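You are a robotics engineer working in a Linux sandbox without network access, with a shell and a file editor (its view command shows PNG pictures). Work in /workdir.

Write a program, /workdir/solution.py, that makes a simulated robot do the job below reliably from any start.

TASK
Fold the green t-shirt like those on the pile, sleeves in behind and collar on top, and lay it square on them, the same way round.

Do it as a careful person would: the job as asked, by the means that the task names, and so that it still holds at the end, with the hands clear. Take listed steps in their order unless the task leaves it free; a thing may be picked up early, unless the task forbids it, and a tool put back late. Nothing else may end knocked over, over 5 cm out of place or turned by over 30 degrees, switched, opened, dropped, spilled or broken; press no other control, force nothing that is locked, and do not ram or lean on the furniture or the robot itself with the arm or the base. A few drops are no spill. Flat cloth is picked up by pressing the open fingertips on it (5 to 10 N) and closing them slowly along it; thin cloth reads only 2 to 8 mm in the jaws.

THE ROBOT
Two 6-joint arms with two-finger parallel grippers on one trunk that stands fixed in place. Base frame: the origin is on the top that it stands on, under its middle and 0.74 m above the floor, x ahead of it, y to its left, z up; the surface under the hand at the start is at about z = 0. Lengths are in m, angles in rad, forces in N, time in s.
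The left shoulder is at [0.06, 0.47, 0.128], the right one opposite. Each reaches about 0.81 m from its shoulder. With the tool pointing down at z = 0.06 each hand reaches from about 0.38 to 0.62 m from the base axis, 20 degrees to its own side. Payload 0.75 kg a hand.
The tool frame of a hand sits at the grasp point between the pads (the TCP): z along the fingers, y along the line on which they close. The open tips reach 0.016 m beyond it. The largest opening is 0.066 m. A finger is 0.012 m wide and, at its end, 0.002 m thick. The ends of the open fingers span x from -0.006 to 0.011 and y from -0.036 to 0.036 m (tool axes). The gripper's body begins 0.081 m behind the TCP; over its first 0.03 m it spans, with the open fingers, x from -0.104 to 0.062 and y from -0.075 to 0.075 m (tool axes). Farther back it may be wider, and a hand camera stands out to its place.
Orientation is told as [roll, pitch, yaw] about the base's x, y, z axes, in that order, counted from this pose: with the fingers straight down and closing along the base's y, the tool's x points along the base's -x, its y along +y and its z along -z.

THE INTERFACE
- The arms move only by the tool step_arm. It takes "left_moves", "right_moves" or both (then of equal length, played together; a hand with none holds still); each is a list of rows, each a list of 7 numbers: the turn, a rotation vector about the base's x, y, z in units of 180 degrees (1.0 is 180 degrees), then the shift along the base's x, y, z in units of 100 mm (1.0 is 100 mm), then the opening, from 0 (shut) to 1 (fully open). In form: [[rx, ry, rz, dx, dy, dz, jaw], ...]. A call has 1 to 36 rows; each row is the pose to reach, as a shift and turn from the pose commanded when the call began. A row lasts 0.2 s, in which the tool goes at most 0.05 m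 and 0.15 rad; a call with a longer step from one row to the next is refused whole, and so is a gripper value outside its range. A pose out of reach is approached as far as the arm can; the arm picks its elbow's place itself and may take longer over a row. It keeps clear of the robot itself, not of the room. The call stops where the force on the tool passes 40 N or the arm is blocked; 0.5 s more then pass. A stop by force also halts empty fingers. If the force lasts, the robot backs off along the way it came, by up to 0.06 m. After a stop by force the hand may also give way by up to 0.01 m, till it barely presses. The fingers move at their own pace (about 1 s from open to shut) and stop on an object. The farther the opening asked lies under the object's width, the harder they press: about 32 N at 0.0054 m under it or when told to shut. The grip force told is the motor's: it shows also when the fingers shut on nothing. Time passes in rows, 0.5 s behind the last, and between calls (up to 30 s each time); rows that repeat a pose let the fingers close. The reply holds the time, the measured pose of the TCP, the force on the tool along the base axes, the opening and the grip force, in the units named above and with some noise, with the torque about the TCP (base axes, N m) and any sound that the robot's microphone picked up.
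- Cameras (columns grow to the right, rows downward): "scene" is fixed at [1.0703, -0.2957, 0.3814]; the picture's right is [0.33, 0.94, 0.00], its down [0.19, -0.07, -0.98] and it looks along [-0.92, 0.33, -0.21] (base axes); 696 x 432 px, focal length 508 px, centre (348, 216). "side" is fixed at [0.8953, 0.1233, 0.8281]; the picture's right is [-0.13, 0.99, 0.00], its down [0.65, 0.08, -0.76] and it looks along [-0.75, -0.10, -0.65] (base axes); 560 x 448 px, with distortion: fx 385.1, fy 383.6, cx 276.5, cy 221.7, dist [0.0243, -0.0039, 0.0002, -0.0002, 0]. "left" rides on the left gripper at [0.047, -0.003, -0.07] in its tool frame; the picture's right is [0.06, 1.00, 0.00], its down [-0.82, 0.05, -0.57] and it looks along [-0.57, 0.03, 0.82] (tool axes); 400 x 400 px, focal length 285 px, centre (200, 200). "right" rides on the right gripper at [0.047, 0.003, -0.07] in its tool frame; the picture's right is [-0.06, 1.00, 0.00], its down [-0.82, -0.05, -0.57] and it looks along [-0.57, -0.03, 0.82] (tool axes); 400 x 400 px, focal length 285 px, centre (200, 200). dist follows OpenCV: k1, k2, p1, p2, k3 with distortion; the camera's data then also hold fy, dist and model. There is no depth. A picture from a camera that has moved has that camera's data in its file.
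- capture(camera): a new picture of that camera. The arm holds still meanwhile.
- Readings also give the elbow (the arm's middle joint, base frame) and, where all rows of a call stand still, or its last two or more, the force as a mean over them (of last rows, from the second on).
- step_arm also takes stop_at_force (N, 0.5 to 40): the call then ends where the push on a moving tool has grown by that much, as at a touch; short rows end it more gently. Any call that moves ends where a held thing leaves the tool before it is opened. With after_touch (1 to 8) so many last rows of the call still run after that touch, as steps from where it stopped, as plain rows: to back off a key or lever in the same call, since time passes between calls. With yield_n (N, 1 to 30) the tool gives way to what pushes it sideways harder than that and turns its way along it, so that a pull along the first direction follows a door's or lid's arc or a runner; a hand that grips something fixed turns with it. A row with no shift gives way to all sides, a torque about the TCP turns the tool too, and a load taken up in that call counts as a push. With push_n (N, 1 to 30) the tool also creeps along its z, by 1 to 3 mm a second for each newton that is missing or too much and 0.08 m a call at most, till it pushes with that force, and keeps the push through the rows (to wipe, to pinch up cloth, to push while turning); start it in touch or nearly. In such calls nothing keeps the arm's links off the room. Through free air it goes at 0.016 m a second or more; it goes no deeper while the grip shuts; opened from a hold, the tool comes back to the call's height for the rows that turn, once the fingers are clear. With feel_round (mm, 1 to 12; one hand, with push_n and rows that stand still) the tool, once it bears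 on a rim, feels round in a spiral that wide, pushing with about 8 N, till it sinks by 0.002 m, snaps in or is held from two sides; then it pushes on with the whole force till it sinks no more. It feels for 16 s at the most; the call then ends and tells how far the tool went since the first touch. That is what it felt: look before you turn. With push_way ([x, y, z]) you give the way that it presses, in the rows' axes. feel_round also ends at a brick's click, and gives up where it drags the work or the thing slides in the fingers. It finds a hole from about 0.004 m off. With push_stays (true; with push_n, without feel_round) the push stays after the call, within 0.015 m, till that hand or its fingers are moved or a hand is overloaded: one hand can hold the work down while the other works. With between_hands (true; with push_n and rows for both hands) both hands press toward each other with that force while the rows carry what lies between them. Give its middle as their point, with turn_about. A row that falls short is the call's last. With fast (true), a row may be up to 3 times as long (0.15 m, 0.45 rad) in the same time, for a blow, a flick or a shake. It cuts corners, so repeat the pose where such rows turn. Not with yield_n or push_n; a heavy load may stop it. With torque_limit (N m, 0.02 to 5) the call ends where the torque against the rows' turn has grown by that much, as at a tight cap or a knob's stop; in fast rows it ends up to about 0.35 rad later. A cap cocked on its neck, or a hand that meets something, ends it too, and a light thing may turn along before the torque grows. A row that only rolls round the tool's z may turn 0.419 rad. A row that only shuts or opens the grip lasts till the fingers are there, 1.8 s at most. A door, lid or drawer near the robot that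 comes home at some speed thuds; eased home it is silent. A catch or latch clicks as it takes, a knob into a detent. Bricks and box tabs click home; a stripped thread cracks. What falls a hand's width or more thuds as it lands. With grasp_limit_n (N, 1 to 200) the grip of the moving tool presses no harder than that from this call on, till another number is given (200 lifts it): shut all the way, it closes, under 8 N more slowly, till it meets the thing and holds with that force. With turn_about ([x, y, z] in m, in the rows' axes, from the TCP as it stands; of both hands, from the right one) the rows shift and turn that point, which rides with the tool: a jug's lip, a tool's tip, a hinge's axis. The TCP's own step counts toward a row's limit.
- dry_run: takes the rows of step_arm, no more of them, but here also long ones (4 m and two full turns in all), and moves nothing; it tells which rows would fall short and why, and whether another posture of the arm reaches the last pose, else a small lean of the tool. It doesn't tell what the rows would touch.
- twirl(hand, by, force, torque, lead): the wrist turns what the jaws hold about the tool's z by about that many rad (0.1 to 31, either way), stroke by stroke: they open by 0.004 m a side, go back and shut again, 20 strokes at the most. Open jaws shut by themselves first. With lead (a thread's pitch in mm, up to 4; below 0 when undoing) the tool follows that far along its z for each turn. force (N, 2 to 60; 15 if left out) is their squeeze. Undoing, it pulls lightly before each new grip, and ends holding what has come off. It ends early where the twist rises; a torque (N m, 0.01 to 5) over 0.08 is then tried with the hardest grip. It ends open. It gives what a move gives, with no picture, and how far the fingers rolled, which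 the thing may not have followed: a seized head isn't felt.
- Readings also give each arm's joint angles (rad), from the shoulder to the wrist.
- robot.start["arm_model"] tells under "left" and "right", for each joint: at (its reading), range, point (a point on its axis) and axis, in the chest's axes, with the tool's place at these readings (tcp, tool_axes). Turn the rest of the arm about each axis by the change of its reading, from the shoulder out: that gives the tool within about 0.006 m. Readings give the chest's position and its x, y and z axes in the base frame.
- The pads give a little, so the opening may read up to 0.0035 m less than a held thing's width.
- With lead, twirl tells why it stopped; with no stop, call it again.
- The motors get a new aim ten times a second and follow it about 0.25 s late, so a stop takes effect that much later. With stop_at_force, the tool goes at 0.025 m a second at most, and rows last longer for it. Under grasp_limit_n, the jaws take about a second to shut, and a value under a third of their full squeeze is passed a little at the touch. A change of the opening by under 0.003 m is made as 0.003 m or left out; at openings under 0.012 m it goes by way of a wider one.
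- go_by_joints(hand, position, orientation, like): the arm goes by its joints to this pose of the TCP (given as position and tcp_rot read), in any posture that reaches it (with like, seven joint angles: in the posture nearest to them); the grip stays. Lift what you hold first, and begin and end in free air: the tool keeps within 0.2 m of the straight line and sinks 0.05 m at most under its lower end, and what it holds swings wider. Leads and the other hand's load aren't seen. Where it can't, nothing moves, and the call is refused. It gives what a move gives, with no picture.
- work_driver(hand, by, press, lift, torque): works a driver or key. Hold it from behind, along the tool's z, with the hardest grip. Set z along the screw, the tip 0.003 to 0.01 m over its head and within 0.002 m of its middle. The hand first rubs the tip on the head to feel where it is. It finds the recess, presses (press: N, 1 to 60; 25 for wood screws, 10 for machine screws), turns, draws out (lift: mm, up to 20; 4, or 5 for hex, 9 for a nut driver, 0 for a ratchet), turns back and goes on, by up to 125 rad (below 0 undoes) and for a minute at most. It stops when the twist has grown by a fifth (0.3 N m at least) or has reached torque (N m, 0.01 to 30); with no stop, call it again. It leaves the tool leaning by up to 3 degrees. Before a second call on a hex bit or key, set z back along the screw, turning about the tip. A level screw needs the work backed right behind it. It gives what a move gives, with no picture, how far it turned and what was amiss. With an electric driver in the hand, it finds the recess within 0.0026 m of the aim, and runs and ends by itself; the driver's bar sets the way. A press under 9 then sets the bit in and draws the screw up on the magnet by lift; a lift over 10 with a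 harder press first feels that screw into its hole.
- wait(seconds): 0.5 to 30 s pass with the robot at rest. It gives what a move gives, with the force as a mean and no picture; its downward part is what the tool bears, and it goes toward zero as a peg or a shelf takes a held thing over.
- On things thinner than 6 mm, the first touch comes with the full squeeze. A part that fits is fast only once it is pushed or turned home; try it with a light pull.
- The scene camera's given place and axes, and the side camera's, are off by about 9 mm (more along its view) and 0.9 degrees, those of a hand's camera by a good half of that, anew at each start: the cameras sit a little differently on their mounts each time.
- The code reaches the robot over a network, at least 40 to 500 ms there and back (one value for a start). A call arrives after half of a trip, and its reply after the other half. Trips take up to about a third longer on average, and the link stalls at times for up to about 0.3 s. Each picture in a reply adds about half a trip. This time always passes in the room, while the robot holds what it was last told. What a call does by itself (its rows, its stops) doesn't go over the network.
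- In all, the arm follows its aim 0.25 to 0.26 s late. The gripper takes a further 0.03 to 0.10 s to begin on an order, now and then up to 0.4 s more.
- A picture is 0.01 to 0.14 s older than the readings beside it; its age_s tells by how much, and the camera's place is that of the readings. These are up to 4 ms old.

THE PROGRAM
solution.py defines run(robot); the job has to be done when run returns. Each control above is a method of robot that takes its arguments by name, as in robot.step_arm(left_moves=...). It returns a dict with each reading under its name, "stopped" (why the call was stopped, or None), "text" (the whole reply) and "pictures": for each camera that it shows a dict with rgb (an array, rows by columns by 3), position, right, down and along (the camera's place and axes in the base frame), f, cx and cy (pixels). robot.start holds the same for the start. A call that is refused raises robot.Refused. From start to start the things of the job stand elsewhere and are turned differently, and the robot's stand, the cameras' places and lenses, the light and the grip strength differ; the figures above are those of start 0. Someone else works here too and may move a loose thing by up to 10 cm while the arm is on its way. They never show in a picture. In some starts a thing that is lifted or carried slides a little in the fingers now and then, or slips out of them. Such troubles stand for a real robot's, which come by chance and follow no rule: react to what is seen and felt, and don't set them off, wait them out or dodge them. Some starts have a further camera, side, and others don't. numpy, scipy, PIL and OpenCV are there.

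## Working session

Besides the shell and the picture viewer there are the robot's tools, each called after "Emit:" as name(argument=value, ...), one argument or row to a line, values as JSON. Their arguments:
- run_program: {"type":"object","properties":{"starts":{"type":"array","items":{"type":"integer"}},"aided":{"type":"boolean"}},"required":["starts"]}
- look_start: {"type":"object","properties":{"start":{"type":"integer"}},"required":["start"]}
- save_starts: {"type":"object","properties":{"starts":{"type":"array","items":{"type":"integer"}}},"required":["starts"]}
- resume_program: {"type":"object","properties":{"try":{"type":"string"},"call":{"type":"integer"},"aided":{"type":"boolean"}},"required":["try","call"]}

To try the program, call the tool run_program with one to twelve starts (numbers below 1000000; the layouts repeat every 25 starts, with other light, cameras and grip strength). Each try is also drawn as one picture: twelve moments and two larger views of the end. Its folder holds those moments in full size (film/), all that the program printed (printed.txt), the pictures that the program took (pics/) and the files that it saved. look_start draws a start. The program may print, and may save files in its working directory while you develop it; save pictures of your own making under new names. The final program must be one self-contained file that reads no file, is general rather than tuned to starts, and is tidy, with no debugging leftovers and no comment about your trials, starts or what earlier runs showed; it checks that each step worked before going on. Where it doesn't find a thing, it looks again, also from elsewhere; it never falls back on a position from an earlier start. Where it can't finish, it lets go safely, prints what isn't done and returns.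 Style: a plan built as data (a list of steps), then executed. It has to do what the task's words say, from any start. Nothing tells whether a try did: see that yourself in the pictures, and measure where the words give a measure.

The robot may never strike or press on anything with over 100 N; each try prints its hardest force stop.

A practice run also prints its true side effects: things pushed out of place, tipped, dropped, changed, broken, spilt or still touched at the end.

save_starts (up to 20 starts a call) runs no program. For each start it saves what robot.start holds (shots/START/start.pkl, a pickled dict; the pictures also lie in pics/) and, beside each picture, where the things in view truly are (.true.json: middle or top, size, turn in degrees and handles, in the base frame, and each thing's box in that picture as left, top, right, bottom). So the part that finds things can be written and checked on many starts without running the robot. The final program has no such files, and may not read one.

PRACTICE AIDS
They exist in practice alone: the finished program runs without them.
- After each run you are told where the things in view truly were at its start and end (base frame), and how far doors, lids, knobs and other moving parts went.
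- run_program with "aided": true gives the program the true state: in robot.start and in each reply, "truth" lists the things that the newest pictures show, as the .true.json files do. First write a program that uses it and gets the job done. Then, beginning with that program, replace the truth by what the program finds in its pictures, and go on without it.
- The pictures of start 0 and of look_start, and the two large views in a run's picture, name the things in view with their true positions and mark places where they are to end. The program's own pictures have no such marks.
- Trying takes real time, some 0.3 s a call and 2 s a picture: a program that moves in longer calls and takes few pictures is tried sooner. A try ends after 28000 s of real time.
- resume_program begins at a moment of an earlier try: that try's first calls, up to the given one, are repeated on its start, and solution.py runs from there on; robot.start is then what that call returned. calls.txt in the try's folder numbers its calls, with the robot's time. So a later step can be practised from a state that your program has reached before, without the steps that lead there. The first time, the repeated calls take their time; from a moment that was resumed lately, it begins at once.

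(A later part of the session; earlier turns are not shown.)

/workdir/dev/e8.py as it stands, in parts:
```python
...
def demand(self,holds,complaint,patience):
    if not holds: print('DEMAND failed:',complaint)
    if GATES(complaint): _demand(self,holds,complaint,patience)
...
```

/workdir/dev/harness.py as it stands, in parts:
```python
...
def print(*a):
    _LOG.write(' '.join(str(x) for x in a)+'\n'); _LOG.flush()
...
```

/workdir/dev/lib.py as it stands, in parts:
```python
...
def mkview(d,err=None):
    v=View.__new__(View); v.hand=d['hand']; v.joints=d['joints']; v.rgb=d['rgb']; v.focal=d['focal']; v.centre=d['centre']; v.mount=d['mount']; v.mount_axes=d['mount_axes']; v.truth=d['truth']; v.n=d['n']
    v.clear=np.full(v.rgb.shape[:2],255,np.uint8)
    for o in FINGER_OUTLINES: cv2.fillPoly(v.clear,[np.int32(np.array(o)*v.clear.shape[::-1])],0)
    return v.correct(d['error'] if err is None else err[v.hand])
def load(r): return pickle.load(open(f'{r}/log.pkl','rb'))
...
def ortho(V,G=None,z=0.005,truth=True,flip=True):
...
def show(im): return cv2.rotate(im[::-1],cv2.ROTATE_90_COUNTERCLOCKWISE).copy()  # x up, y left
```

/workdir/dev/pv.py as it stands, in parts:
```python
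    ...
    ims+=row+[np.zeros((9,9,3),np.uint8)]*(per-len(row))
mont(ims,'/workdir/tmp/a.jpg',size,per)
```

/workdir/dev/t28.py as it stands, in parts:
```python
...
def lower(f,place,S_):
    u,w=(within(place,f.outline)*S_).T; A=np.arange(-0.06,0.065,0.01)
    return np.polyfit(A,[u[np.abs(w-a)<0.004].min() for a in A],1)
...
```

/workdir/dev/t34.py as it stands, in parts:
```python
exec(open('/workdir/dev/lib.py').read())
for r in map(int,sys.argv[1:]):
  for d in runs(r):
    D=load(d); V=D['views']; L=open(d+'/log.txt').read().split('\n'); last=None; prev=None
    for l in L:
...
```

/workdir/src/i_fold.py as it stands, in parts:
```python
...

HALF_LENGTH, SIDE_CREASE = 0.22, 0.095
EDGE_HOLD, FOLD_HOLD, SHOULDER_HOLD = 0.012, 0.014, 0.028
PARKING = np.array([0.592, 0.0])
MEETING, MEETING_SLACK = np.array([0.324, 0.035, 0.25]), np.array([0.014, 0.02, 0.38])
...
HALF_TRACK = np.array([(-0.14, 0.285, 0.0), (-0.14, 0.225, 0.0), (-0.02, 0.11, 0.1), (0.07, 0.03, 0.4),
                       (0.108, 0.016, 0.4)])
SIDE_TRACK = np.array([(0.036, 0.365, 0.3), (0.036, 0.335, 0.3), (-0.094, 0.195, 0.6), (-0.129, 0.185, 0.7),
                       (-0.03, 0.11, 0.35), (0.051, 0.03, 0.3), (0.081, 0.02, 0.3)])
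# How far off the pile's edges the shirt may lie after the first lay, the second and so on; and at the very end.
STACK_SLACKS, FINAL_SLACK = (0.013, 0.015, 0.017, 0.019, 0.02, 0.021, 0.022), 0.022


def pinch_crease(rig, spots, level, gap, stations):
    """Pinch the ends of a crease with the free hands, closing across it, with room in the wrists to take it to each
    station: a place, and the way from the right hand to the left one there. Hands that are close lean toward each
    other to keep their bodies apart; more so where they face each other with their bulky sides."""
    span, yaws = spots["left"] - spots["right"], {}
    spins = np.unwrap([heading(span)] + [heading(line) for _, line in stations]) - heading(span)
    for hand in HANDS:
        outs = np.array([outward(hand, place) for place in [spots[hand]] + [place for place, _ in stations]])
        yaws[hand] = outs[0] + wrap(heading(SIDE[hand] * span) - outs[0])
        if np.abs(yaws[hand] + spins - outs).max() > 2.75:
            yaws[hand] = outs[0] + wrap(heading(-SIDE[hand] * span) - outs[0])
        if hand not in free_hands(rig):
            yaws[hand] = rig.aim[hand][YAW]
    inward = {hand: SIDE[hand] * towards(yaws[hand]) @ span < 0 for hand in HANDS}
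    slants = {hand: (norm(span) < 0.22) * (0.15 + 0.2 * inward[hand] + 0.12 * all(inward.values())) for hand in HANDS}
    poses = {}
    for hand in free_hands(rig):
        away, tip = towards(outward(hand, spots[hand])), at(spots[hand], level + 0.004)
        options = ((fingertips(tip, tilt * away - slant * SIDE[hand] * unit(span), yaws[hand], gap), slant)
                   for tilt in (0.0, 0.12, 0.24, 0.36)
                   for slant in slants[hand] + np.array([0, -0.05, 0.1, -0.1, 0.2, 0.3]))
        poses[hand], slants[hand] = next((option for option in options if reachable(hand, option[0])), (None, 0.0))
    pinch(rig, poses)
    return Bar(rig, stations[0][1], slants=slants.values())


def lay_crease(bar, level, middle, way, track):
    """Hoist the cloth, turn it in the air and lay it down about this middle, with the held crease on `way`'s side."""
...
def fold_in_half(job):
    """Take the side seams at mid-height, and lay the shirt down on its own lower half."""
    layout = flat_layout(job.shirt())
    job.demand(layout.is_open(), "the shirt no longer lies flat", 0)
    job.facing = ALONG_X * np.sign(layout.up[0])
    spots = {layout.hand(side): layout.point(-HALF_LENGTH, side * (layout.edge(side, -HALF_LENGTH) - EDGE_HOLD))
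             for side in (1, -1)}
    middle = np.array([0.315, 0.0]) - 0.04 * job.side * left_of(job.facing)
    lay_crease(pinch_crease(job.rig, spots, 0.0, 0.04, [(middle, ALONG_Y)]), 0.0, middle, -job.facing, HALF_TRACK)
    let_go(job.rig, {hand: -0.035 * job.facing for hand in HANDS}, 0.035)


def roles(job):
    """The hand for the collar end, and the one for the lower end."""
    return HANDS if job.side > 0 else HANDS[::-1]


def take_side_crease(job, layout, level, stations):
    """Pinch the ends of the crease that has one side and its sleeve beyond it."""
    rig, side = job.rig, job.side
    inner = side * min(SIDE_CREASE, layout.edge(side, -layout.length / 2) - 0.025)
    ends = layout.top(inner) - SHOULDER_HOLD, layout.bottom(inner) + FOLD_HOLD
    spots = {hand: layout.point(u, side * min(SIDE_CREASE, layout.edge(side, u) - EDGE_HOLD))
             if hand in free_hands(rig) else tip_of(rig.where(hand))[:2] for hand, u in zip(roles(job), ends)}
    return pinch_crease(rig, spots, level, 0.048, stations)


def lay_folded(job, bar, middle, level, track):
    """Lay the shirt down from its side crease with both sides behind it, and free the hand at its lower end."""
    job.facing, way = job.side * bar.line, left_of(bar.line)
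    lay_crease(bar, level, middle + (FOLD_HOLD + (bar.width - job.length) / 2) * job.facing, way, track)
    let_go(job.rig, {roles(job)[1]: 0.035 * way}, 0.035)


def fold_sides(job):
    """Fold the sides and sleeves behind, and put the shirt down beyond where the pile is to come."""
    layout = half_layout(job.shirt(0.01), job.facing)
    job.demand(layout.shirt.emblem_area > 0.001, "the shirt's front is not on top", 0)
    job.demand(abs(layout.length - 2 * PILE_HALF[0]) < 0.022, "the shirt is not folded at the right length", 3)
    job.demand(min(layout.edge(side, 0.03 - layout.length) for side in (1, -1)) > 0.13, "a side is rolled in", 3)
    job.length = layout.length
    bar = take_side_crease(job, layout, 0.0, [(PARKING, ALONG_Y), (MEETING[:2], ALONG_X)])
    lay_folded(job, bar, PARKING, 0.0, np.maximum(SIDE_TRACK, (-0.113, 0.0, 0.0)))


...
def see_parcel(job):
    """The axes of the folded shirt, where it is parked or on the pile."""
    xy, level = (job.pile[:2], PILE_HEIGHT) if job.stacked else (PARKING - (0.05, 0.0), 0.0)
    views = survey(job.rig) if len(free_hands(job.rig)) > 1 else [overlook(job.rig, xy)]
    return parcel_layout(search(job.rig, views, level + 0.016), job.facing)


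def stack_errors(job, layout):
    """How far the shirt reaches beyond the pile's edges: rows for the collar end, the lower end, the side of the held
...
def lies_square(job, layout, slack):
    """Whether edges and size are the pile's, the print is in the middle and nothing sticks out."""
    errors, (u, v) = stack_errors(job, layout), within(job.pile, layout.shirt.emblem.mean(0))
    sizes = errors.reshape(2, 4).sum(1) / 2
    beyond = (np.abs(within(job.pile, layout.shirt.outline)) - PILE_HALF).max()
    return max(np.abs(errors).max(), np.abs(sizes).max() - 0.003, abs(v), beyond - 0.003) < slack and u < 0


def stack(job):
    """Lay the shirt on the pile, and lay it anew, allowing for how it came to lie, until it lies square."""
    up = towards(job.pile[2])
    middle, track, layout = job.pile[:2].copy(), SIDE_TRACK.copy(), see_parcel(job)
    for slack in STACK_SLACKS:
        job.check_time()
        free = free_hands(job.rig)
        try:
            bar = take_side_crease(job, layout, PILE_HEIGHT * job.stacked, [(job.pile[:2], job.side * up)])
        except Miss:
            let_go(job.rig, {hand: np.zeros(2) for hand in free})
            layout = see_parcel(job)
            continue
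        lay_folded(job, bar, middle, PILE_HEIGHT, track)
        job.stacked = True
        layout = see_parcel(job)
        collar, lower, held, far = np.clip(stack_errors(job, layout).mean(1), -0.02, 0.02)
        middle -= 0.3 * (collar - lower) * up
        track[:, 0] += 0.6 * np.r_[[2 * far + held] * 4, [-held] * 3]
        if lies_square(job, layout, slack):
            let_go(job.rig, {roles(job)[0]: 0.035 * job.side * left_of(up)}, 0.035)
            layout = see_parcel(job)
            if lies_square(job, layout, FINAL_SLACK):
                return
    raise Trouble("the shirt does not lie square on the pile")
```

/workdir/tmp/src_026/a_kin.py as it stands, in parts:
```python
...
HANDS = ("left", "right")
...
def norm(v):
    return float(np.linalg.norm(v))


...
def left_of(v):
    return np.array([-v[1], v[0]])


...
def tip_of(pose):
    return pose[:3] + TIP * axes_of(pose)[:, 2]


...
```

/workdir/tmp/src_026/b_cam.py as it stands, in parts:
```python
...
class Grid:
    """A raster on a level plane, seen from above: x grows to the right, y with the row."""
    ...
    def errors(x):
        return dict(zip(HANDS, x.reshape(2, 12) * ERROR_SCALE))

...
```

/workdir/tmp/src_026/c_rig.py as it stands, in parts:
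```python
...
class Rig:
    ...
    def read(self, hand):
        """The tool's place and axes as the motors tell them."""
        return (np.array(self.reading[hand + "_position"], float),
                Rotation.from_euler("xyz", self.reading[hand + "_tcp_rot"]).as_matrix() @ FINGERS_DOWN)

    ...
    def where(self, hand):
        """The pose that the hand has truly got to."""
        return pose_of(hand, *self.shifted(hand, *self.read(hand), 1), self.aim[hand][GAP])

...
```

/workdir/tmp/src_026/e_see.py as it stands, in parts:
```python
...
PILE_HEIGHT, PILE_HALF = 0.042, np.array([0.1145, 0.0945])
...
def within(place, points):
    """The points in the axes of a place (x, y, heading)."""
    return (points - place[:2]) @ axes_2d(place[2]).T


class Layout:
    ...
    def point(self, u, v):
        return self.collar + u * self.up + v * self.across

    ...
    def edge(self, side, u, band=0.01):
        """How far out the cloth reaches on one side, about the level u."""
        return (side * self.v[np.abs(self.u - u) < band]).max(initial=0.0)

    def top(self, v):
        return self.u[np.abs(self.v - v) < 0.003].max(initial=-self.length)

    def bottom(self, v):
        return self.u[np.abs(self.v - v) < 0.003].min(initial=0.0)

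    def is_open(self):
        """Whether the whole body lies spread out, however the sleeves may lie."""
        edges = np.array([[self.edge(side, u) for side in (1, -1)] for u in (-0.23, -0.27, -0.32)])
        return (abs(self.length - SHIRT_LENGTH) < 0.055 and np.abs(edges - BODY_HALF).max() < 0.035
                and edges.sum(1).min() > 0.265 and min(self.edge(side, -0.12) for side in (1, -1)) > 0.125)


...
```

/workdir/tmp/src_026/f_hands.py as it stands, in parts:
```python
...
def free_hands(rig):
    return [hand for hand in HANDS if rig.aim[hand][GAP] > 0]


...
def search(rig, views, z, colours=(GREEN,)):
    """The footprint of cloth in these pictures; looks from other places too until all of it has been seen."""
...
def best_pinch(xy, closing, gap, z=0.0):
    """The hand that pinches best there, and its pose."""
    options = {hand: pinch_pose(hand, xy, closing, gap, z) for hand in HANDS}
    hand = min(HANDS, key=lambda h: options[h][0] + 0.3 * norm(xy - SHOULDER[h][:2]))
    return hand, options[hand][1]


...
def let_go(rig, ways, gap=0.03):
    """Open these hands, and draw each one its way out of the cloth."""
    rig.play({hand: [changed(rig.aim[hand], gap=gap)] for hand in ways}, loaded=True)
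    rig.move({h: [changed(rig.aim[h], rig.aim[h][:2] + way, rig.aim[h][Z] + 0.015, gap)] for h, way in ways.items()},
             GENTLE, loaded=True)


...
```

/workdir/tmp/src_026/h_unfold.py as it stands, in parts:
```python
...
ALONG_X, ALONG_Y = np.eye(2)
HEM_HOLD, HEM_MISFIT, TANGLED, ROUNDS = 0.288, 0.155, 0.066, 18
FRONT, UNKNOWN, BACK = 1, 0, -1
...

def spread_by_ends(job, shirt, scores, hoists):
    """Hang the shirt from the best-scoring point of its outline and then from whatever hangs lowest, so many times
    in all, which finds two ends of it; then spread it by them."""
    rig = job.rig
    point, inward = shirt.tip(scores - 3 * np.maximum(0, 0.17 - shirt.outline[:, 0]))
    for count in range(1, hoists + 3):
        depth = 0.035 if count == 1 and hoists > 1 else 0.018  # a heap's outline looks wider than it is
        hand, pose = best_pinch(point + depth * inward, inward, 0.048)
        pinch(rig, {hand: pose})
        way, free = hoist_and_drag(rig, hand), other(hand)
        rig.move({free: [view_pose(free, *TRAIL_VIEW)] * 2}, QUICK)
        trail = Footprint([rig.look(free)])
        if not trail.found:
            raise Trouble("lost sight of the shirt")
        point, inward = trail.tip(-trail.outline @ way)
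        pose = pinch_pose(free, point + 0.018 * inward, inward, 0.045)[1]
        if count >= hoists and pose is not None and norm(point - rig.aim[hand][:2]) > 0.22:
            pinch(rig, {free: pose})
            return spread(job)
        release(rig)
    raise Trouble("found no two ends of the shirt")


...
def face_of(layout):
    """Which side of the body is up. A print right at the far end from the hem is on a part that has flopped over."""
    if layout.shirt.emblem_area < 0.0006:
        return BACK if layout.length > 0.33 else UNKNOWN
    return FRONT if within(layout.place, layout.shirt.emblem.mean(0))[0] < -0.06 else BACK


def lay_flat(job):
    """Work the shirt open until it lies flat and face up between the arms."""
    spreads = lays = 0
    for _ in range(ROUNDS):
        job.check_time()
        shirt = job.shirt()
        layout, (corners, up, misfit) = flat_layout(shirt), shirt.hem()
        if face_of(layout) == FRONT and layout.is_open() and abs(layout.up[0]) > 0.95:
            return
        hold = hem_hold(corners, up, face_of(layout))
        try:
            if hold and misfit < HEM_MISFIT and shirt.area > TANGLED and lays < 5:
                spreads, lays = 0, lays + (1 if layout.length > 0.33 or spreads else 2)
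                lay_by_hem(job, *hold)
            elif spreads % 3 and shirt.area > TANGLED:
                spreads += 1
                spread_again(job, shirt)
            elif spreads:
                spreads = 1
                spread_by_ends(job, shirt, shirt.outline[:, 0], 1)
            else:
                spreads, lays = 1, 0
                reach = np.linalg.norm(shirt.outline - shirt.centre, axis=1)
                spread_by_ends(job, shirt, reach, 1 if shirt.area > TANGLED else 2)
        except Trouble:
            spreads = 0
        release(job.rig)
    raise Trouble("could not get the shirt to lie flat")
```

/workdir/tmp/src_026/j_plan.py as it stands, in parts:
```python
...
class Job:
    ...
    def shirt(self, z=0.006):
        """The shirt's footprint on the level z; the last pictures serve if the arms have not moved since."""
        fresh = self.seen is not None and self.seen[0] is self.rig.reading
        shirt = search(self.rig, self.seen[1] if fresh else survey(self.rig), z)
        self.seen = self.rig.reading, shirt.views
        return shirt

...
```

```bash
cd /workdir && cat > dev/t35.py <<'E'
exec(open('/workdir/dev/lib.py').read())
ims=[]
for s in map(int,sys.argv[2:]):
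    d=f'/workdir/runs/{int(sys.argv[1]):03d}_start{s}'
    D=load(d); V=D['views']; L=open(d+'/log.txt').read().split('\n'); last=None; prev=None
    for l in L:
        if l.startswith('SHIRT'): prev,last=last,int(re.findall(r'#(\d+)',l)[0])
        if l.startswith('HALF'):
            for n in (prev,last):
                vs=[mkview(v) for v in V if n-1<=v['n']<=n]
                im,G=ortho(vs,Grid((0.12,-0.28),(0.64,0.28),0.0013),truth=False); im=show(im); cv2.putText(im,str(s),(5,20),0,0.6,(0,0,255),2); ims.append(im)
            break
rows=[np.hstack(ims[i:i+4]) for i in range(0,len(ims),4)]
cv2.imwrite('/workdir/tmp/a.jpg',np.vstack(rows))
E
python dev/t35.py 26 106 100 104 107
```

```text
(no output)
```

View /workdir/tmp/a.jpg

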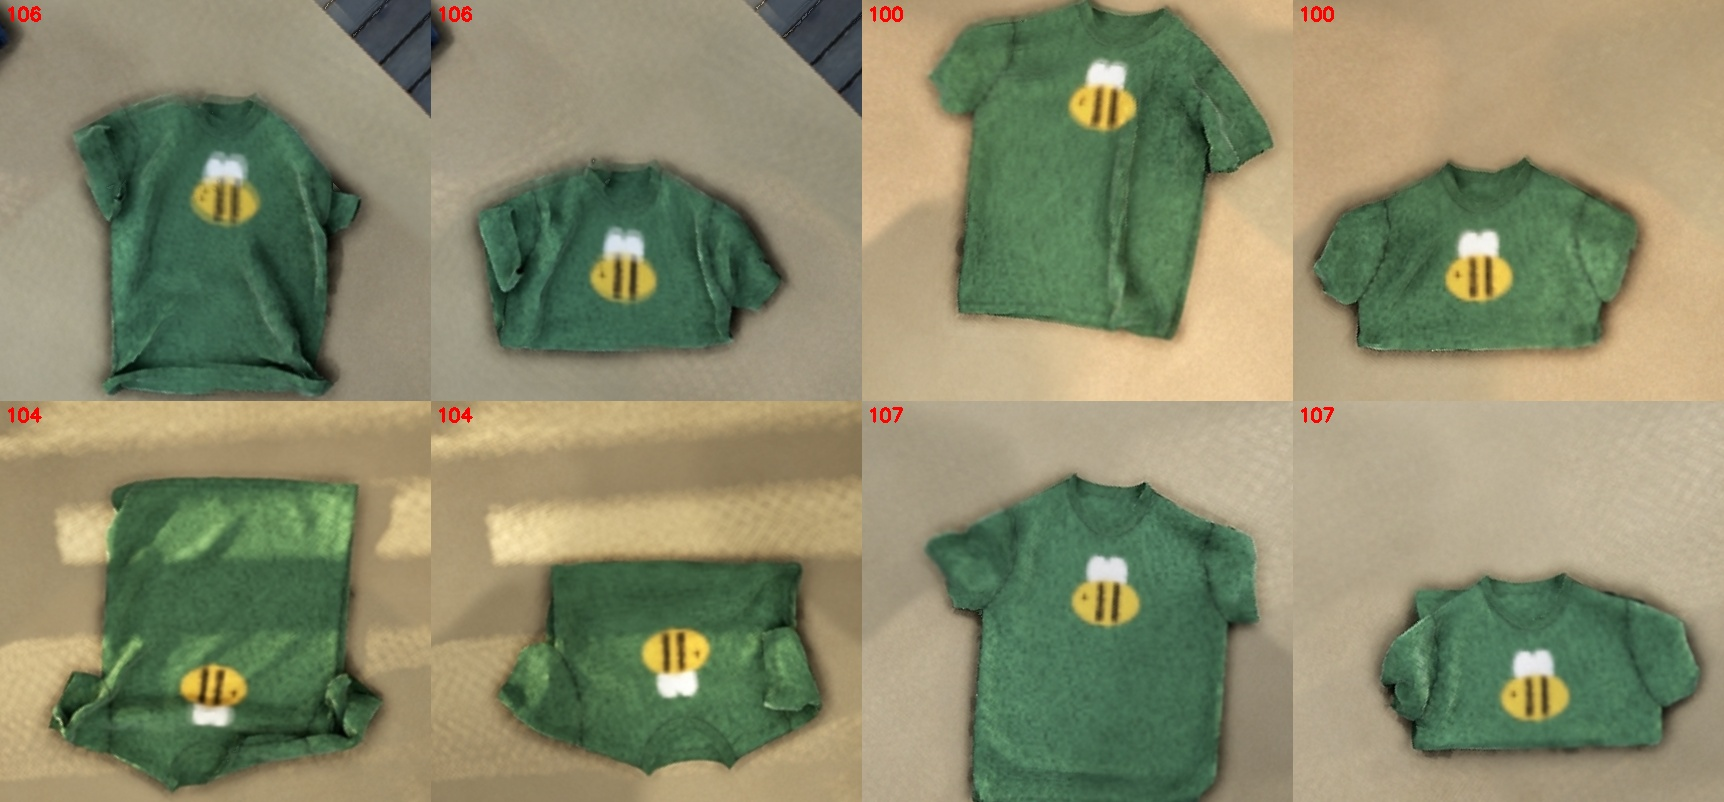

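```bash
cd /workdir && cat > dev/t36.py <<'E'
import sys,re,glob
for r in sys.argv[1:]:
  for d in sorted(glob.glob(f'runs/{int(r):03d}_start*')):
    out=[]
    for l in open(d+'/log.txt'):
        if l.startswith('SHIRT'):
            m=re.search(r't=(\S+) area (\S+) bee (\S+) misfit (\S+) L (\S+).*open (\S+) face (\S+)',l)
            if m: out.append(f"[{float(m[1]):.0f} a{m[2][2:]} m{m[4][2:4]} L{m[5][2:4]} {m[6][0]}{m[7]}]")
        elif l.startswith('HEMLAY'): out.append('HEM'+('f' if 'True' in l else ''))
        elif l.startswith('>> spread_by'): out.append('ENDS')
        elif l.startswith('>> spread_ag'): out.append('AGAIN')
        elif l.startswith('!!'): out.append('!'+l.split("'")[1][:14])
        elif l.startswith('>> fold_in'): out.append('FOLD')
    print(d[5:],' '.join(out))
E
python dev/t36.py 26
```

```text
026_start100 [67 a030 m38 L14 F-1] ENDS [151 a103 m17 L35 F-1] AGAIN [185 a080 m18 L18 F0] AGAIN [221 a094 m04 L28 F0] HEMf [249 a101 m15 L38 F1] HEM [278 a111 m13 L38 F1] HEM [311 a130 m04 L41 T1] FOLD [311 a130 m04 L41 T1] [341 a076 m16 L22 F1] !the shirt does [592 a045 m14 L15 F-1] [621 a029 m39 L14 F-1] [664 a030 m38 L14 F-1] ENDS
026_start102 [66 a033 m35 L14 F0] ENDS [204 a071 m19 L14 F0] AGAIN [242 a092 m05 L26 F0] HEMf [274 a105 m08 L38 F1] HEM [304 a124 m03 L39 T1] FOLD [304 a124 m03 L39 T1] [333 a072 m14 L21 F1]
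026_start103 [66 a031 m35 L14 F-1] ENDS [148 a092 m05 L25 F0] HEMf [175 a116 m06 L38 T-1] HEMf [200 a116 m04 L35 F1] HEM [230 a133 m06 L41 T1] FOLD [230 a133 m06 L41 T1] [259 a074 m18 L19 F1] !the shirt does [529 a050 m16 L19 F1] [557 a036 m31 L16 F0] [598 a035 m31 L16 F0] ENDS !the fingers sh [617 a034 m34 L15 F0] ENDS !found no two e [717 a044 m18 L15 F0] ENDS
026_start104 [78 a032 m33 L16 F0] ENDS [166 a124 m04 L37 T1] FOLD [166 a124 m04 L37 T1] [198 a086 m07 L25 F1] !the shirt is n [198 a087 m08 L25 F1] HEM [230 a081 m09 L24 F1] HEM [262 a080 m13 L23 F1] HEM [294 a084 m14 L24 F1] ENDS [368 a110 m05 L34 F1] HEM [404 a135 m05 L41 T1] FOLD [404 a135 m05 L41 T1] [435 a074 m19 L21 F1] !the shirt does
026_start106 [59 a030 m39 L13 F0] ENDS [136 a072 m09 L27 F0] HEMf [167 a100 m07 L32 F0] HEMf [196 a104 m12 L37 T1] FOLD [196 a104 m12 L37 T1] [221 a070 m14 L17 F1] !found no way t !found no way t !found no way t !found no way t
026_start107 [61 a033 m34 L15 F0] ENDS [135 a072 m08 L19 F1] HEM [165 a070 m13 L20 F1] HEM [193 a131 m06 L40 T1] HEM [228 a136 m06 L41 T1] FOLD [228 a136 m06 L41 T1] [256 a073 m21 L21 F1] !the shirt does [473 a037 m29 L14 F-1] [496 a026 m46 L11 F-1] [535 a025 m49 L15 F-1] ENDS !the fingers sh [554 a024 m48 L14 F-1] ENDS !the fingers sh [573 a024 m47 L14 F0] ENDS [685 a071 m13 L26 F0] HEMf [711 a079 m16 L32 F1] ENDS
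026_start109 [66 a030 m39 L13 F-1] ENDS [147 a088 m17 L24 F1] AGAIN [179 a084 m05 L25 F-1] HEMf [205 a100 m10 L37 F1] HEM [234 a123 m03 L38 T1] FOLD [234 a123 m03 L38 T1] [263 a073 m15 L21 F1] !found no way t
026_start111 [59 a031 m36 L13 F0] ENDS [142 a094 m05 L27 F-1] HEMf [172 a116 m07 L39 T-1] HEMf [200 a097 m12 L35 F1] HEM [232 a131 m04 L41 T1] FOLD [232 a131 m04 L41 T1] [260 a077 m20 L23 F1] !found no way t !the shirt does [560 a046 m13 L16 F0] [587 a031 m33 L15 F1] [637 a031 m35 L14 F1] ENDS [723 a086 m06 L36 F1] HEM
026_start113 [67 a031 m37 L15 F-1] ENDS [148 a073 m06 L26 F0] HEMf [180 a105 m09 L38 T1] FOLD [180 a105 m09 L38 T1] [210 a072 m15 L23 F1]
026_start114 [58 a032 m38 L17 F0] ENDS [135 a107 m07 L39 F-1] HEMf [161 a115 m04 L38 T1] FOLD [161 a115 m04 L38 T1] [189 a067 m09 L20 F1] !the shirt does [403 a030 m40 L15 F-1] [425 a027 m43 L14 F0] [464 a027 m43 L12 F0] ENDS !the fingers sh [483 a026 m45 L12 F0] ENDS !the fingers sh [501 a026 m45 L13 F0] ENDS [608 a055 m24 L13 F-1] ENDS [664 a077 m16 L23 F0] AGAIN [699 a087 m10 L28 F0] HEMf [724 a113 m11 L39 T1] FOLD [724 a113 m11 L39 T1] [751 a070 m09 L21 F1]
026_start115 [83 a030 m38 L13 F0] ENDS [182 a075 m16 L22 F0] AGAIN [218 a056 m26 L27 F0] ENDS [282 a060 m28 L21 F-1] ENDS [349 a108 m13 L40 F-1] HEMf [380 a089 m08 L25 F1] HEM [416 a092 m12 L32 F1] HEM [455 a127 m06 L41 T1] FOLD [455 a127 m06 L41 T1] [488 a074 m18 L21 F1]
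026_start118 [76 a033 m35 L16 F0] ENDS [173 a074 m20 L25 F0] AGAIN [209 a054 m30 L25 F0] ENDS [276 a062 m25 L18 F0] ENDS [337 a102 m11 L36 F1] HEM [370 a107 m05 L36 F1] HEM [405 a133 m05 L40 T1] FOLD [405 a133 m05 L40 T1] [436 a074 m16 L22 F1] !the shirt does [698 a044 m22 L18 F-1] [725 a025 m44 L13 F1]
```

```bash
cd /workdir && python - <<'E'
s=open('src/h_unfold.py').read()
s=s.replace('''def spread_by_ends(job, shirt, scores, hoists):''','''def spread_by_ends(job, shirt, scores, hoists, depth):''')
s=s.replace('''        depth = 0.035 if count == 1 and hoists > 1 else 0.018  # a heap's outline looks wider than it is
        hand, pose = best_pinch(point + depth * inward, inward, 0.048)''','''        hand, pose = best_pinch(point + (depth if count == 1 else BITE) * inward, inward, 0.048)''')
s=s.replace('point + 0.018 * inward','point + BITE * inward')
s=s.replace('HEM_HOLD, HEM_MISFIT, TANGLED, ROUNDS = 0.288, 0.155, 0.066, 18','BITE, HEM_HOLD, HEM_MISFIT, TANGLED, ROUNDS = 0.018, 0.288, 0.155, 0.066, 18')
s=s.replace('''    spreads = lays = 0
''','''    spreads = lays = misses = 0
''')
s=s.replace('''spread_by_ends(job, shirt, shirt.outline[:, 0], 1)''','''spread_by_ends(job, shirt, shirt.outline[:, 0], 1, BITE)''')
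s=s.replace('''                reach = np.linalg.norm(shirt.outline - shirt.centre, axis=1)
                spread_by_ends(job, shirt, reach, 1 if shirt.area > TANGLED else 2)
        except Trouble:
            spreads = 0
''','''                heaped = shirt.area < TANGLED  # a heap's outline looks wider than it is
                reach = np.linalg.norm(shirt.outline - shirt.centre, axis=1)
                spread_by_ends(job, shirt, reach, 1 + heaped, BITE * (1 + heaped + min(misses, 2)))
            misses = 0
        except Trouble as trouble:
            spreads, misses = 0, misses + isinstance(trouble, Miss)
''')
open('src/h_unfold.py','w').write(s)

s=open('src/i_fold.py').read()
s=s.replace('''HALF_LENGTH, SIDE_CREASE = 0.22, 0.095
EDGE_HOLD, FOLD_HOLD, SHOULDER_HOLD = 0.012, 0.014, 0.028
''','''HALF_LENGTH, PRINT_DEPTH = 0.222, 0.152
EDGE_HOLD, FOLD_HOLD, SHOULDER_HOLD = 0.012, 0.014, 0.028
# How far from the shirt's middle the inner fingertips come down for the side crease, at the collar end and at the lower
# end. The first grip at the lower end lies farther out, because each new grip of a crease takes some cloth in.
FIRST_GRIPS, NEXT_GRIP = (0.073, 0.081), 0.068
''')
s=s.replace('''def pinch_crease(rig, spots, level, gap, stations):''','''def pinch_crease(rig, spots, gaps, level, stations):''')
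s=s.replace('yaws[hand], gap), slant)','yaws[hand], gaps[hand]), slant)')
old=s[s.index("    spots = {layout.hand(side): layout.point(-HALF_LENGTH"):s.index("    let_go(job.rig, {hand: -0.035 * job.facing")]
new='''    u = 0.4 * (within(layout.place, layout.shirt.emblem.mean(0))[0] + PRINT_DEPTH) - HALF_LENGTH
    spots = {layout.hand(side): layout.point(u, side * (layout.edge(side, u) - EDGE_HOLD)) for side in (1, -1)}
    middle = np.array([0.315, 0.0]) - 0.04 * job.side * left_of(job.facing)
    bar = pinch_crease(job.rig, spots, dict.fromkeys(HANDS, 0.04), 0.0, [(middle, ALONG_Y)])
    lay_crease(bar, 0.0, middle, -job.facing, HALF_TRACK)
'''
s=s.replace(old,new)
s=s.replace('job.demand(layout.is_open(), "the shirt no longer lies flat", 0)','job.demand(layout.is_open() and face_of(layout) == FRONT, "the shirt no longer lies flat", 0)')
old=s[s.index("def take_side_crease"):s.index("def lay_folded")]
new='''def take_side_crease(job, layout, grips, level, stations):
    """Pinch the ends of the crease that has one side and its sleeve beyond it."""
    rig, side, spots, gaps = job.rig, job.side, {}, {}
    line = side * min(PILE_HALF[1], layout.edge(side, -layout.length / 2) - 0.025)
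    for hand, u, grip in zip(roles(job), (layout.top(line) - SHOULDER_HOLD, layout.bottom(line) + FOLD_HOLD), grips):
        inner = min(grip, layout.edge(side, u) - 0.022)
        gaps[hand] = min(0.048, layout.edge(side, u) + EDGE_HOLD - inner)
        spot = layout.point(u, side * (inner + gaps[hand] / 2))
        spots[hand] = spot if hand in free_hands(rig) else tip_of(rig.where(hand))[:2]
    return pinch_crease(rig, spots, gaps, level, stations)


'''
s=s.replace(old,new)
s=s.replace('take_side_crease(job, layout, 0.0, [(PARKING','take_side_crease(job, layout, FIRST_GRIPS, 0.0, [(PARKING')
s=s.replace('''    middle, track, layout = job.pile[:2].copy(), SIDE_TRACK.copy(), see_parcel(job)
''','''    middle, track, grips, layout = job.pile[:2].copy(), SIDE_TRACK.copy(), np.full(2, NEXT_GRIP), see_parcel(job)
''')
s=s.replace('take_side_crease(job, layout, PILE_HEIGHT * job.stacked, [','take_side_crease(job, layout, grips, PILE_HEIGHT * job.stacked, [')
old=s[s.index("        collar, lower, held, far = np.clip"):s.index("        if lies_square(job, layout, slack):")]
new='''        _, lower, held, far = np.clip(stack_errors(job, layout), -0.02, 0.02)
        grips[1] += lower[1] - lower[0]
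        middle += 0.5 * (lower[0] - job.length / 2 + PILE_HALF[0]) * up
        track[:, 0] += 0.25 * np.r_[[np.sum(2 * far + held)] * 4, [-held.sum()] * 3]
'''
s=s.replace(old,new)
s=s.replace('''[(0.036, 0.365, 0.3), (0.036, 0.335, 0.3), (-0.094, 0.195, 0.6), (-0.129, 0.185, 0.7),
                       (-0.03, 0.11, 0.35), (0.051, 0.03, 0.3), (0.081, 0.02, 0.3)]''','''[(0.046, 0.365, 0.3), (0.046, 0.335, 0.3), (-0.084, 0.195, 0.6), (-0.119, 0.185, 0.7),
                       (-0.033, 0.11, 0.35), (0.048, 0.03, 0.3), (0.078, 0.02, 0.3)]''')
s=s.replace('STACK_SLACKS, FINAL_SLACK = (0.013, 0.015, 0.017, 0.019, 0.02, 0.021, 0.022), 0.022','STACK_SLACKS, FINAL_SLACK = (0.014, 0.016, 0.018, 0.021), 0.022')
old=s[s.index("    return max(np.abs(errors).max(), np.abs(sizes)"):s.index("def stack(job)")]
new='''    return max(beyond, abs(v), np.abs(np.r_[errors.ravel(), sizes]).max() - 0.003) < slack and u < 0


'''
s=s.replace(old,new)
open('src/i_fold.py','w').write(s)
E
sed -n '/^def stack(/,$p' src/i_fold.py; grep -n "SIDE_CREASE" src/*.py dev/e8.py
```

```text
def stack(job):
    """Lay the shirt on the pile, and lay it anew, allowing for how it came to lie, until it lies square."""
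    up = towards(job.pile[2])
    middle, track, grips, layout = job.pile[:2].copy(), SIDE_TRACK.copy(), np.full(2, NEXT_GRIP), see_parcel(job)
    for slack in STACK_SLACKS:
        job.check_time()
        free = free_hands(job.rig)
        try:
            bar = take_side_crease(job, layout, grips, PILE_HEIGHT * job.stacked, [(job.pile[:2], job.side * up)])
        except Miss:
            let_go(job.rig, {hand: np.zeros(2) for hand in free})
            layout = see_parcel(job)
            continue
        lay_folded(job, bar, middle, PILE_HEIGHT, track)
        job.stacked = True
        layout = see_parcel(job)
        _, lower, held, far = np.clip(stack_errors(job, layout), -0.02, 0.02)
        grips[1] += lower[1] - lower[0]
        middle += 0.5 * (lower[0] - job.length / 2 + PILE_HALF[0]) * up
        track[:, 0] += 0.25 * np.r_[[np.sum(2 * far + held)] * 4, [-held.sum()] * 3]
        if lies_square(job, layout, slack):
            let_go(job.rig, {roles(job)[0]: 0.035 * job.side * left_of(up)}, 0.035)
            layout = see_parcel(job)
            if lies_square(job, layout, FINAL_SLACK):
                return
    raise Trouble("the shirt does not lie square on the pile")
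```

```bash
cd /workdir && ls src dev && wc -l src/*.py && cat dev/mk.sh && cat dev/c1.py && cat dev/mockrun.py
```

```text
dev:
base.py
brief.sh
c1.py
cal1.py
cal2.py
cal3.py
common.py
e1.py
e2.py
e3.py
e4.py
e5.py
e6.py
e7.py
e8.py
err.py
harness.py
kin.py
lib.py
mk.sh
mock.py
mock2.py
mockrun.py
mont.py
pics.py
pv.py
r1.py
r2.py
r3.py
r4.py
r5.py
r6.py
r7.py
res.py
rv.py
sheet.py
surv.py
surv2.py
sv.py
t1.py
t10.py
t11.py
t12.py
t13.py
t14.py
t15.py
t16.py
t17.py
t18.py
t19.py
t2.py
t20.py
t21.py
t22.py
t23.py
t24.py
t25.py
t26.py
t27.py
t28.py
t3.py
t30.py
t31.py
t32.py
t33.py
t34.py
t35.py
t36.py
t4.py
t5.py
t6.py
t7.py
t8.py
t9.py
v1.py

src:
a_kin.py
b_cam.py
c_rig.py
d_setup.py
e_see.py
f_hands.py
g_pile.py
h_unfold.py
i_fold.py
j_plan.py
  202 src/a_kin.py
  135 src/b_cam.py
  108 src/c_rig.py
   32 src/d_setup.py
  176 src/e_see.py
  176 src/f_hands.py
  147 src/g_pile.py
  144 src/h_unfold.py
  175 src/i_fold.py
  140 src/j_plan.py
 1435 total
#!/bin/bash
cd /workdir && cat src/[a-y]_*.py dev/harness.py "$@" > solution.py && python -c "import ast;ast.parse(open('solution.py').read())" && python -m pyflakes solution.py 2>/dev/null | grep -v "unused\|redefin" ; date
def GATES(c): return True
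def configure():
    global TIME_LIMIT,MAX_SETBACKS
    TIME_LIMIT,MAX_SETBACKS=720,3
import os,sys; os.chdir('/workdir/tmp')
src=open('/workdir/dev/mock.py').read().split('\n',1)[1]
exec(open('/workdir/solution.py').read()); exec(src); VERB=False
F=int(sys.argv[1]); HOME=np.array([0.307,0.483,3.16]) if F==2 else np.array([0.293,-0.383,0.02]); STATE=dict(pile=HOME); ST=3 if F==2 else 94
if 'ERRS' in globals(): ERRS[ST]={h:[0]*12 for h in HANDS}
def tour(rig): return []
def calibrate(v): return {h:np.zeros(12) for h in HANDS},500
def bee(f,pl,u=-0.14): f.emblem=(pl[:2]+u*towards(pl[2]))[None]; f.emblem_area=0.003; return f
def pilefoot(pl): return bee(foot(PARCEL,pl),pl,-0.03)
_fp=first_push
def first_push(*a): STATE['pile']=_fp(*a); return STATE['pile']
_FP=Footprint
def scene():
    t=TAG[0]; STATE[t]=STATE.get(t,0)+1; a=math.pi*(F==2); place=np.r_[0.18 if F==2 else 0.565,0,a]
    if t in('clear_lane',''): return foot(PARCEL,np.r_[0.3,0,0.5])
    if t=='spread_by_ends': return foot(sym([(0.13,0.08),(-0.13,0.24)]),np.r_[0.33,0,0.1])
    if t=='spread_again': return foot(FLAT,place)
    if t=='lay_by_hem' or t=='fold_in_half': return bee(foot(FLAT,place),place)
    if t=='fold_sides' and STATE[t]==1: pl=np.r_[np.array([0.315,0])-0.04*(3-2*F)*left_of(towards(a))+0.111*towards(a),a]; return bee(foot(HALFF,pl),pl)
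    return pilefoot(np.r_[PARKING,(3-2*F)*math.pi/2])
def FP(views,z=0.006,colours=(GREEN,)):
    if ORANGE in colours or z>0.052: f=pilefoot(STATE['pile']+[0,0.017*(TAG[0]=='stack'),0]); f.views=views; return f
    f=scene() if len(views)>1 or TAG[0]=='stack' else foot(PARCEL,np.r_[0.33,0,0.5]); f.views=views; return f
class Footprint(_FP):
    def __new__(cls,*a,**k): return FP(*a,**k) if a else object.__new__(_FP)
run(Mock())
```

```bash
cd /workdir && cat src/g_pile.py
```

```text
# ---------------------------------------------------------- sliding the pile
# Only one arm reaches the pile where it stands, and it takes two to lay a folded shirt on it. So the pile is
# pushed between the arms and back again. Its place is a vector: x, y and the heading of its collar end.

# The fingers taper, so that their edge is plumb at the first of these leans. They rise a little as they push:
# sinking, they would wedge the pile against the table.
PUSH_LEANS, PUSH_HEIGHTS = (0.28, 0.36, 0.2, 0.44, 0.12, 0.52, 0.04, -0.04), (0.005, 0.009, 0.014)
PUSH_LENGTHS = (0.03, 0.06, 0.1, 0.14, 0.17, 0.2, 0.23, 0.28, 0.34, 0.42)
PUSH_BENDS = (0.0, -0.6, 0.6, -1.3, 1.3, -2.1, 2.1, -3.0, 3.0)
SPIN_ARM, RUN_UP, PUSH_SCATTER = 0.112, 0.035, np.array([0.014, 0.018, 0.12])
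# A push on the face with this inward heading (in the pile's axes), along an arc of this chord and this turn.
Push = namedtuple("Push", "inward length spin")
POLE = np.zeros(2)
FIXTURES = np.array([centre + radius * towards(a) for a in np.arange(0, 6.28, 0.2) for centre, radius in
                     ((POLE, 0.06), (SHOULDER["left"][:2], 0.115), (SHOULDER["right"][:2], 0.115))])


def see_pile(rig, views, stacked, rough=None):
    """The pile's place, and its footprint. Its collar end is the one away from the print, if not roughly known."""
    pile = search(rig, views, *((PILE_HEIGHT + 0.016, (GREEN, ORANGE)) if stacked else (PILE_HEIGHT - 0.004, (ORANGE,))))
    if not 0.6 < pile.area / (4 * PILE_HALF.prod()) < 1.6 or rough is None and pile.emblem_area < 0.0004:
        raise Trouble("cannot make out the pile")
    return pile.box(heading(pile.centre - pile.emblem.mean(0)) if rough is None else rough)[0], pile


def follow_pile(job, expected):
    job.pile = see_pile(job.rig, [overlook(job.rig, expected[:2])], job.stacked, expected[2])[0]


def push_spot(push):
    """Where on its face two fingertips make the pile follow that arc, in the pile's axes; None if nowhere."""
    face, offset = round(push.inward / (math.pi / 2)) % 4, -SPIN_ARM ** 2 * push.spin / push.length
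    if abs(offset) > (0.012 if face == 2 else 0.042):  # the collar end has the collar in the way
        return None
    return np.array([-PILE_HALF[face % 2], offset]) @ axes_2d(push.inward)


def pushed(place, push, share=1.0):
    """The place after that share of the push."""
    chord = push.length * share * np.sinc(share * push.spin / math.tau) / np.sinc(push.spin / math.tau)
    return place + np.r_[chord * towards(place[2] + push.inward + share * push.spin / 2), share * push.spin]


def push_to(place, xy):
    way = heading(xy - place[:2]) - place[2]
    inward = round(way / (math.pi / 2)) * math.pi / 2
    return Push(inward, max(norm(xy - place[:2]), 1e-6), 2 * (way - inward))


def clearance(place, obstacles):
    return (np.abs(within(place, obstacles)) - PILE_HALF).max(1).min()


def push_pose(hand, xy, z, way, yaw):
    """Open fingers that lean that way with their front edge at xy, if the hand gets there with its body clear."""
    if norm(xy - SHOULDER[hand][:2]) < 0.7:
        for lean in PUSH_LEANS:
            pose = fingertips(at(xy + 0.04 * (lean - PUSH_LEANS[0]) * way, z), lean * way, yaw, MAX_GAP)
            if (lean < 0.4 or towards(yaw) @ way > 0) and reachable(hand, pose):
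                return pose
    return None


def push_track(start, push, obstacles, hands):
    """The hand, the poses (with a run-up) and the last direction of a push; None if it is blocked or out of reach."""
    places = [pushed(start, push, share) for share in np.r_[0.0, np.linspace(0, 1, 3 + int(push.length / 0.05))]]
    ways = np.array([place[2] + push.inward for place in places])
    tips = [place[:2] + push_spot(push) @ axes_2d(place[2]) for place in places]
    tips[0] = tips[0] - RUN_UP * towards(ways[0])
    if (min(clearance(place, obstacles) for place in places) < min(0.01, clearance(start, obstacles) - 0.002)
            or np.linalg.norm(obstacles - tips[0], axis=1).min() < 0.05 or min(norm(tip - POLE) for tip in tips) < 0.16):
        return None
    heights = np.r_[PUSH_HEIGHTS[0], np.linspace(*PUSH_HEIGHTS[1:], len(tips) - 1)]
    for hand in sorted(hands, key=lambda h: norm(tips[0] - SHOULDER[h][:2])):
        yaws = ways - ways[0] + nearest_yaw(ways[0], outward(hand, (tips[0] + tips[-1]) / 2))
        poses = [push_pose(hand, *stop) for stop in zip(tips, heights, map(towards, ways), yaws)]
        if all(pose is not None for pose in poses):
            return hand, poses, towards(ways[-1])
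    return None


def offset_of(places, goal):
    offsets = places - goal
    offsets[..., 2] = wrap(offsets[..., 2])
    return np.abs(offsets)


def first_push(start, goal, slack, obstacles, hands):
    """The first push on the cheapest route found to within `slack` of the goal, or None."""
    def possible(pushes):
        return [(push, pushed(np.zeros(3), push)) for push in pushes if push_spot(push) is not None]

    ends = [goal[:2] + 0.95 * slack[:2] * corner for corner in itertools.product((0, -0.5, 0.5, -1, 1), (0, -1, 1))]
    steps = possible(Push(face * math.pi / 2, length, bend * length)
                     for face, length, bend in itertools.product(range(4), PUSH_LENGTHS, PUSH_BENDS))
    queue, visited, order = [(0.0, 0, 0.0, start, start, [])], set(), itertools.count(1)
    while queue and len(visited) < 1200:
        _, _, cost, before, place, route = heapq.heappop(queue)
        cell, arrived = tuple(np.round(place / (0.02, 0.02, 0.1))), np.all(offset_of(place, goal) < slack)
        if cell in visited and not arrived or route and not push_track(before, route[-1], obstacles, hands):
            continue
        if arrived:
            return route[0]
        visited.add(cell)
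        pushes, moves = zip(*possible(push_to(place, end) for end in ends), *steps)
        stops = place + np.array(moves) @ rot_z(place[2]).T
        costs, left = cost + 0.25 + np.abs(pushes) @ (0.0, 1.0, 0.3), offset_of(stops, goal)
        guesses = costs + 2.5 * np.hypot(*left[:, :2].T) + 0.4 * left[:, 2] + 0.3 * np.any(left > slack, axis=1)
        for guess, spent, stop, push in zip(guesses, costs, stops, pushes):
            heapq.heappush(queue, (guess, next(order), spent, place, stop, route + [push]))
    return None


def shove(rig, hand, poses, way):
    """One push; where the fingers are held up on the way, it just ends there."""
    park(rig, other(hand))
    rise(rig, [hand], 0.19)
    rig.move({hand: [changed(poses[0], z=0.21), changed(poses[0], z=0.055)]}, (QUICK, STEADY))
    rig.move({hand: poses[:1]}, SLOW)
    rig.play(rig.rows({hand: poses[1:]}, 0.02), loaded=True)
    clear = changed(rig.aim[hand], rig.aim[hand][:2] - RUN_UP * way, rig.aim[hand][Z] + 0.01)
    rig.move({hand: [clear, changed(clear, z=0.19)]})


def slide_pile(job, goal, slack, obstacles):
    """Push the pile until it is seen within `slack` of the goal, give or take the scatter of a push."""
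    hands = free_hands(job.rig)
    for pushes in range(12):
        scatters = ((offset_of(job.pile, goal) - slack) / PUSH_SCATTER).max()
        push = first_push(job.pile, goal, slack, obstacles, hands) if scatters > 1 + 0.05 * pushes else None
        if push is None:
            return job.demand(scatters < 1.7, "found no way to slide the pile", 0)
        job.pile_moved = True
        shove(job.rig, *push_track(job.pile, push, obstacles, hands))
        follow_pile(job, pushed(job.pile, push))
    raise Trouble("the pile does not go where it is pushed")


def send_pile_home(job, obstacles=FIXTURES):
    """Slide the pile to where it stood, erring away from the arm's base."""
    goal = job.pile_home.copy()
    while clearance(goal, FIXTURES) < 0.013:
        goal[:2] += 0.002 * unit(goal[:2] - SHOULDER[nearest(HANDS, goal[:2])][:2])
    slide_pile(job, goal, np.array([0.008, 0.004, 0.14]), obstacles)
    job.pile_moved = False
```

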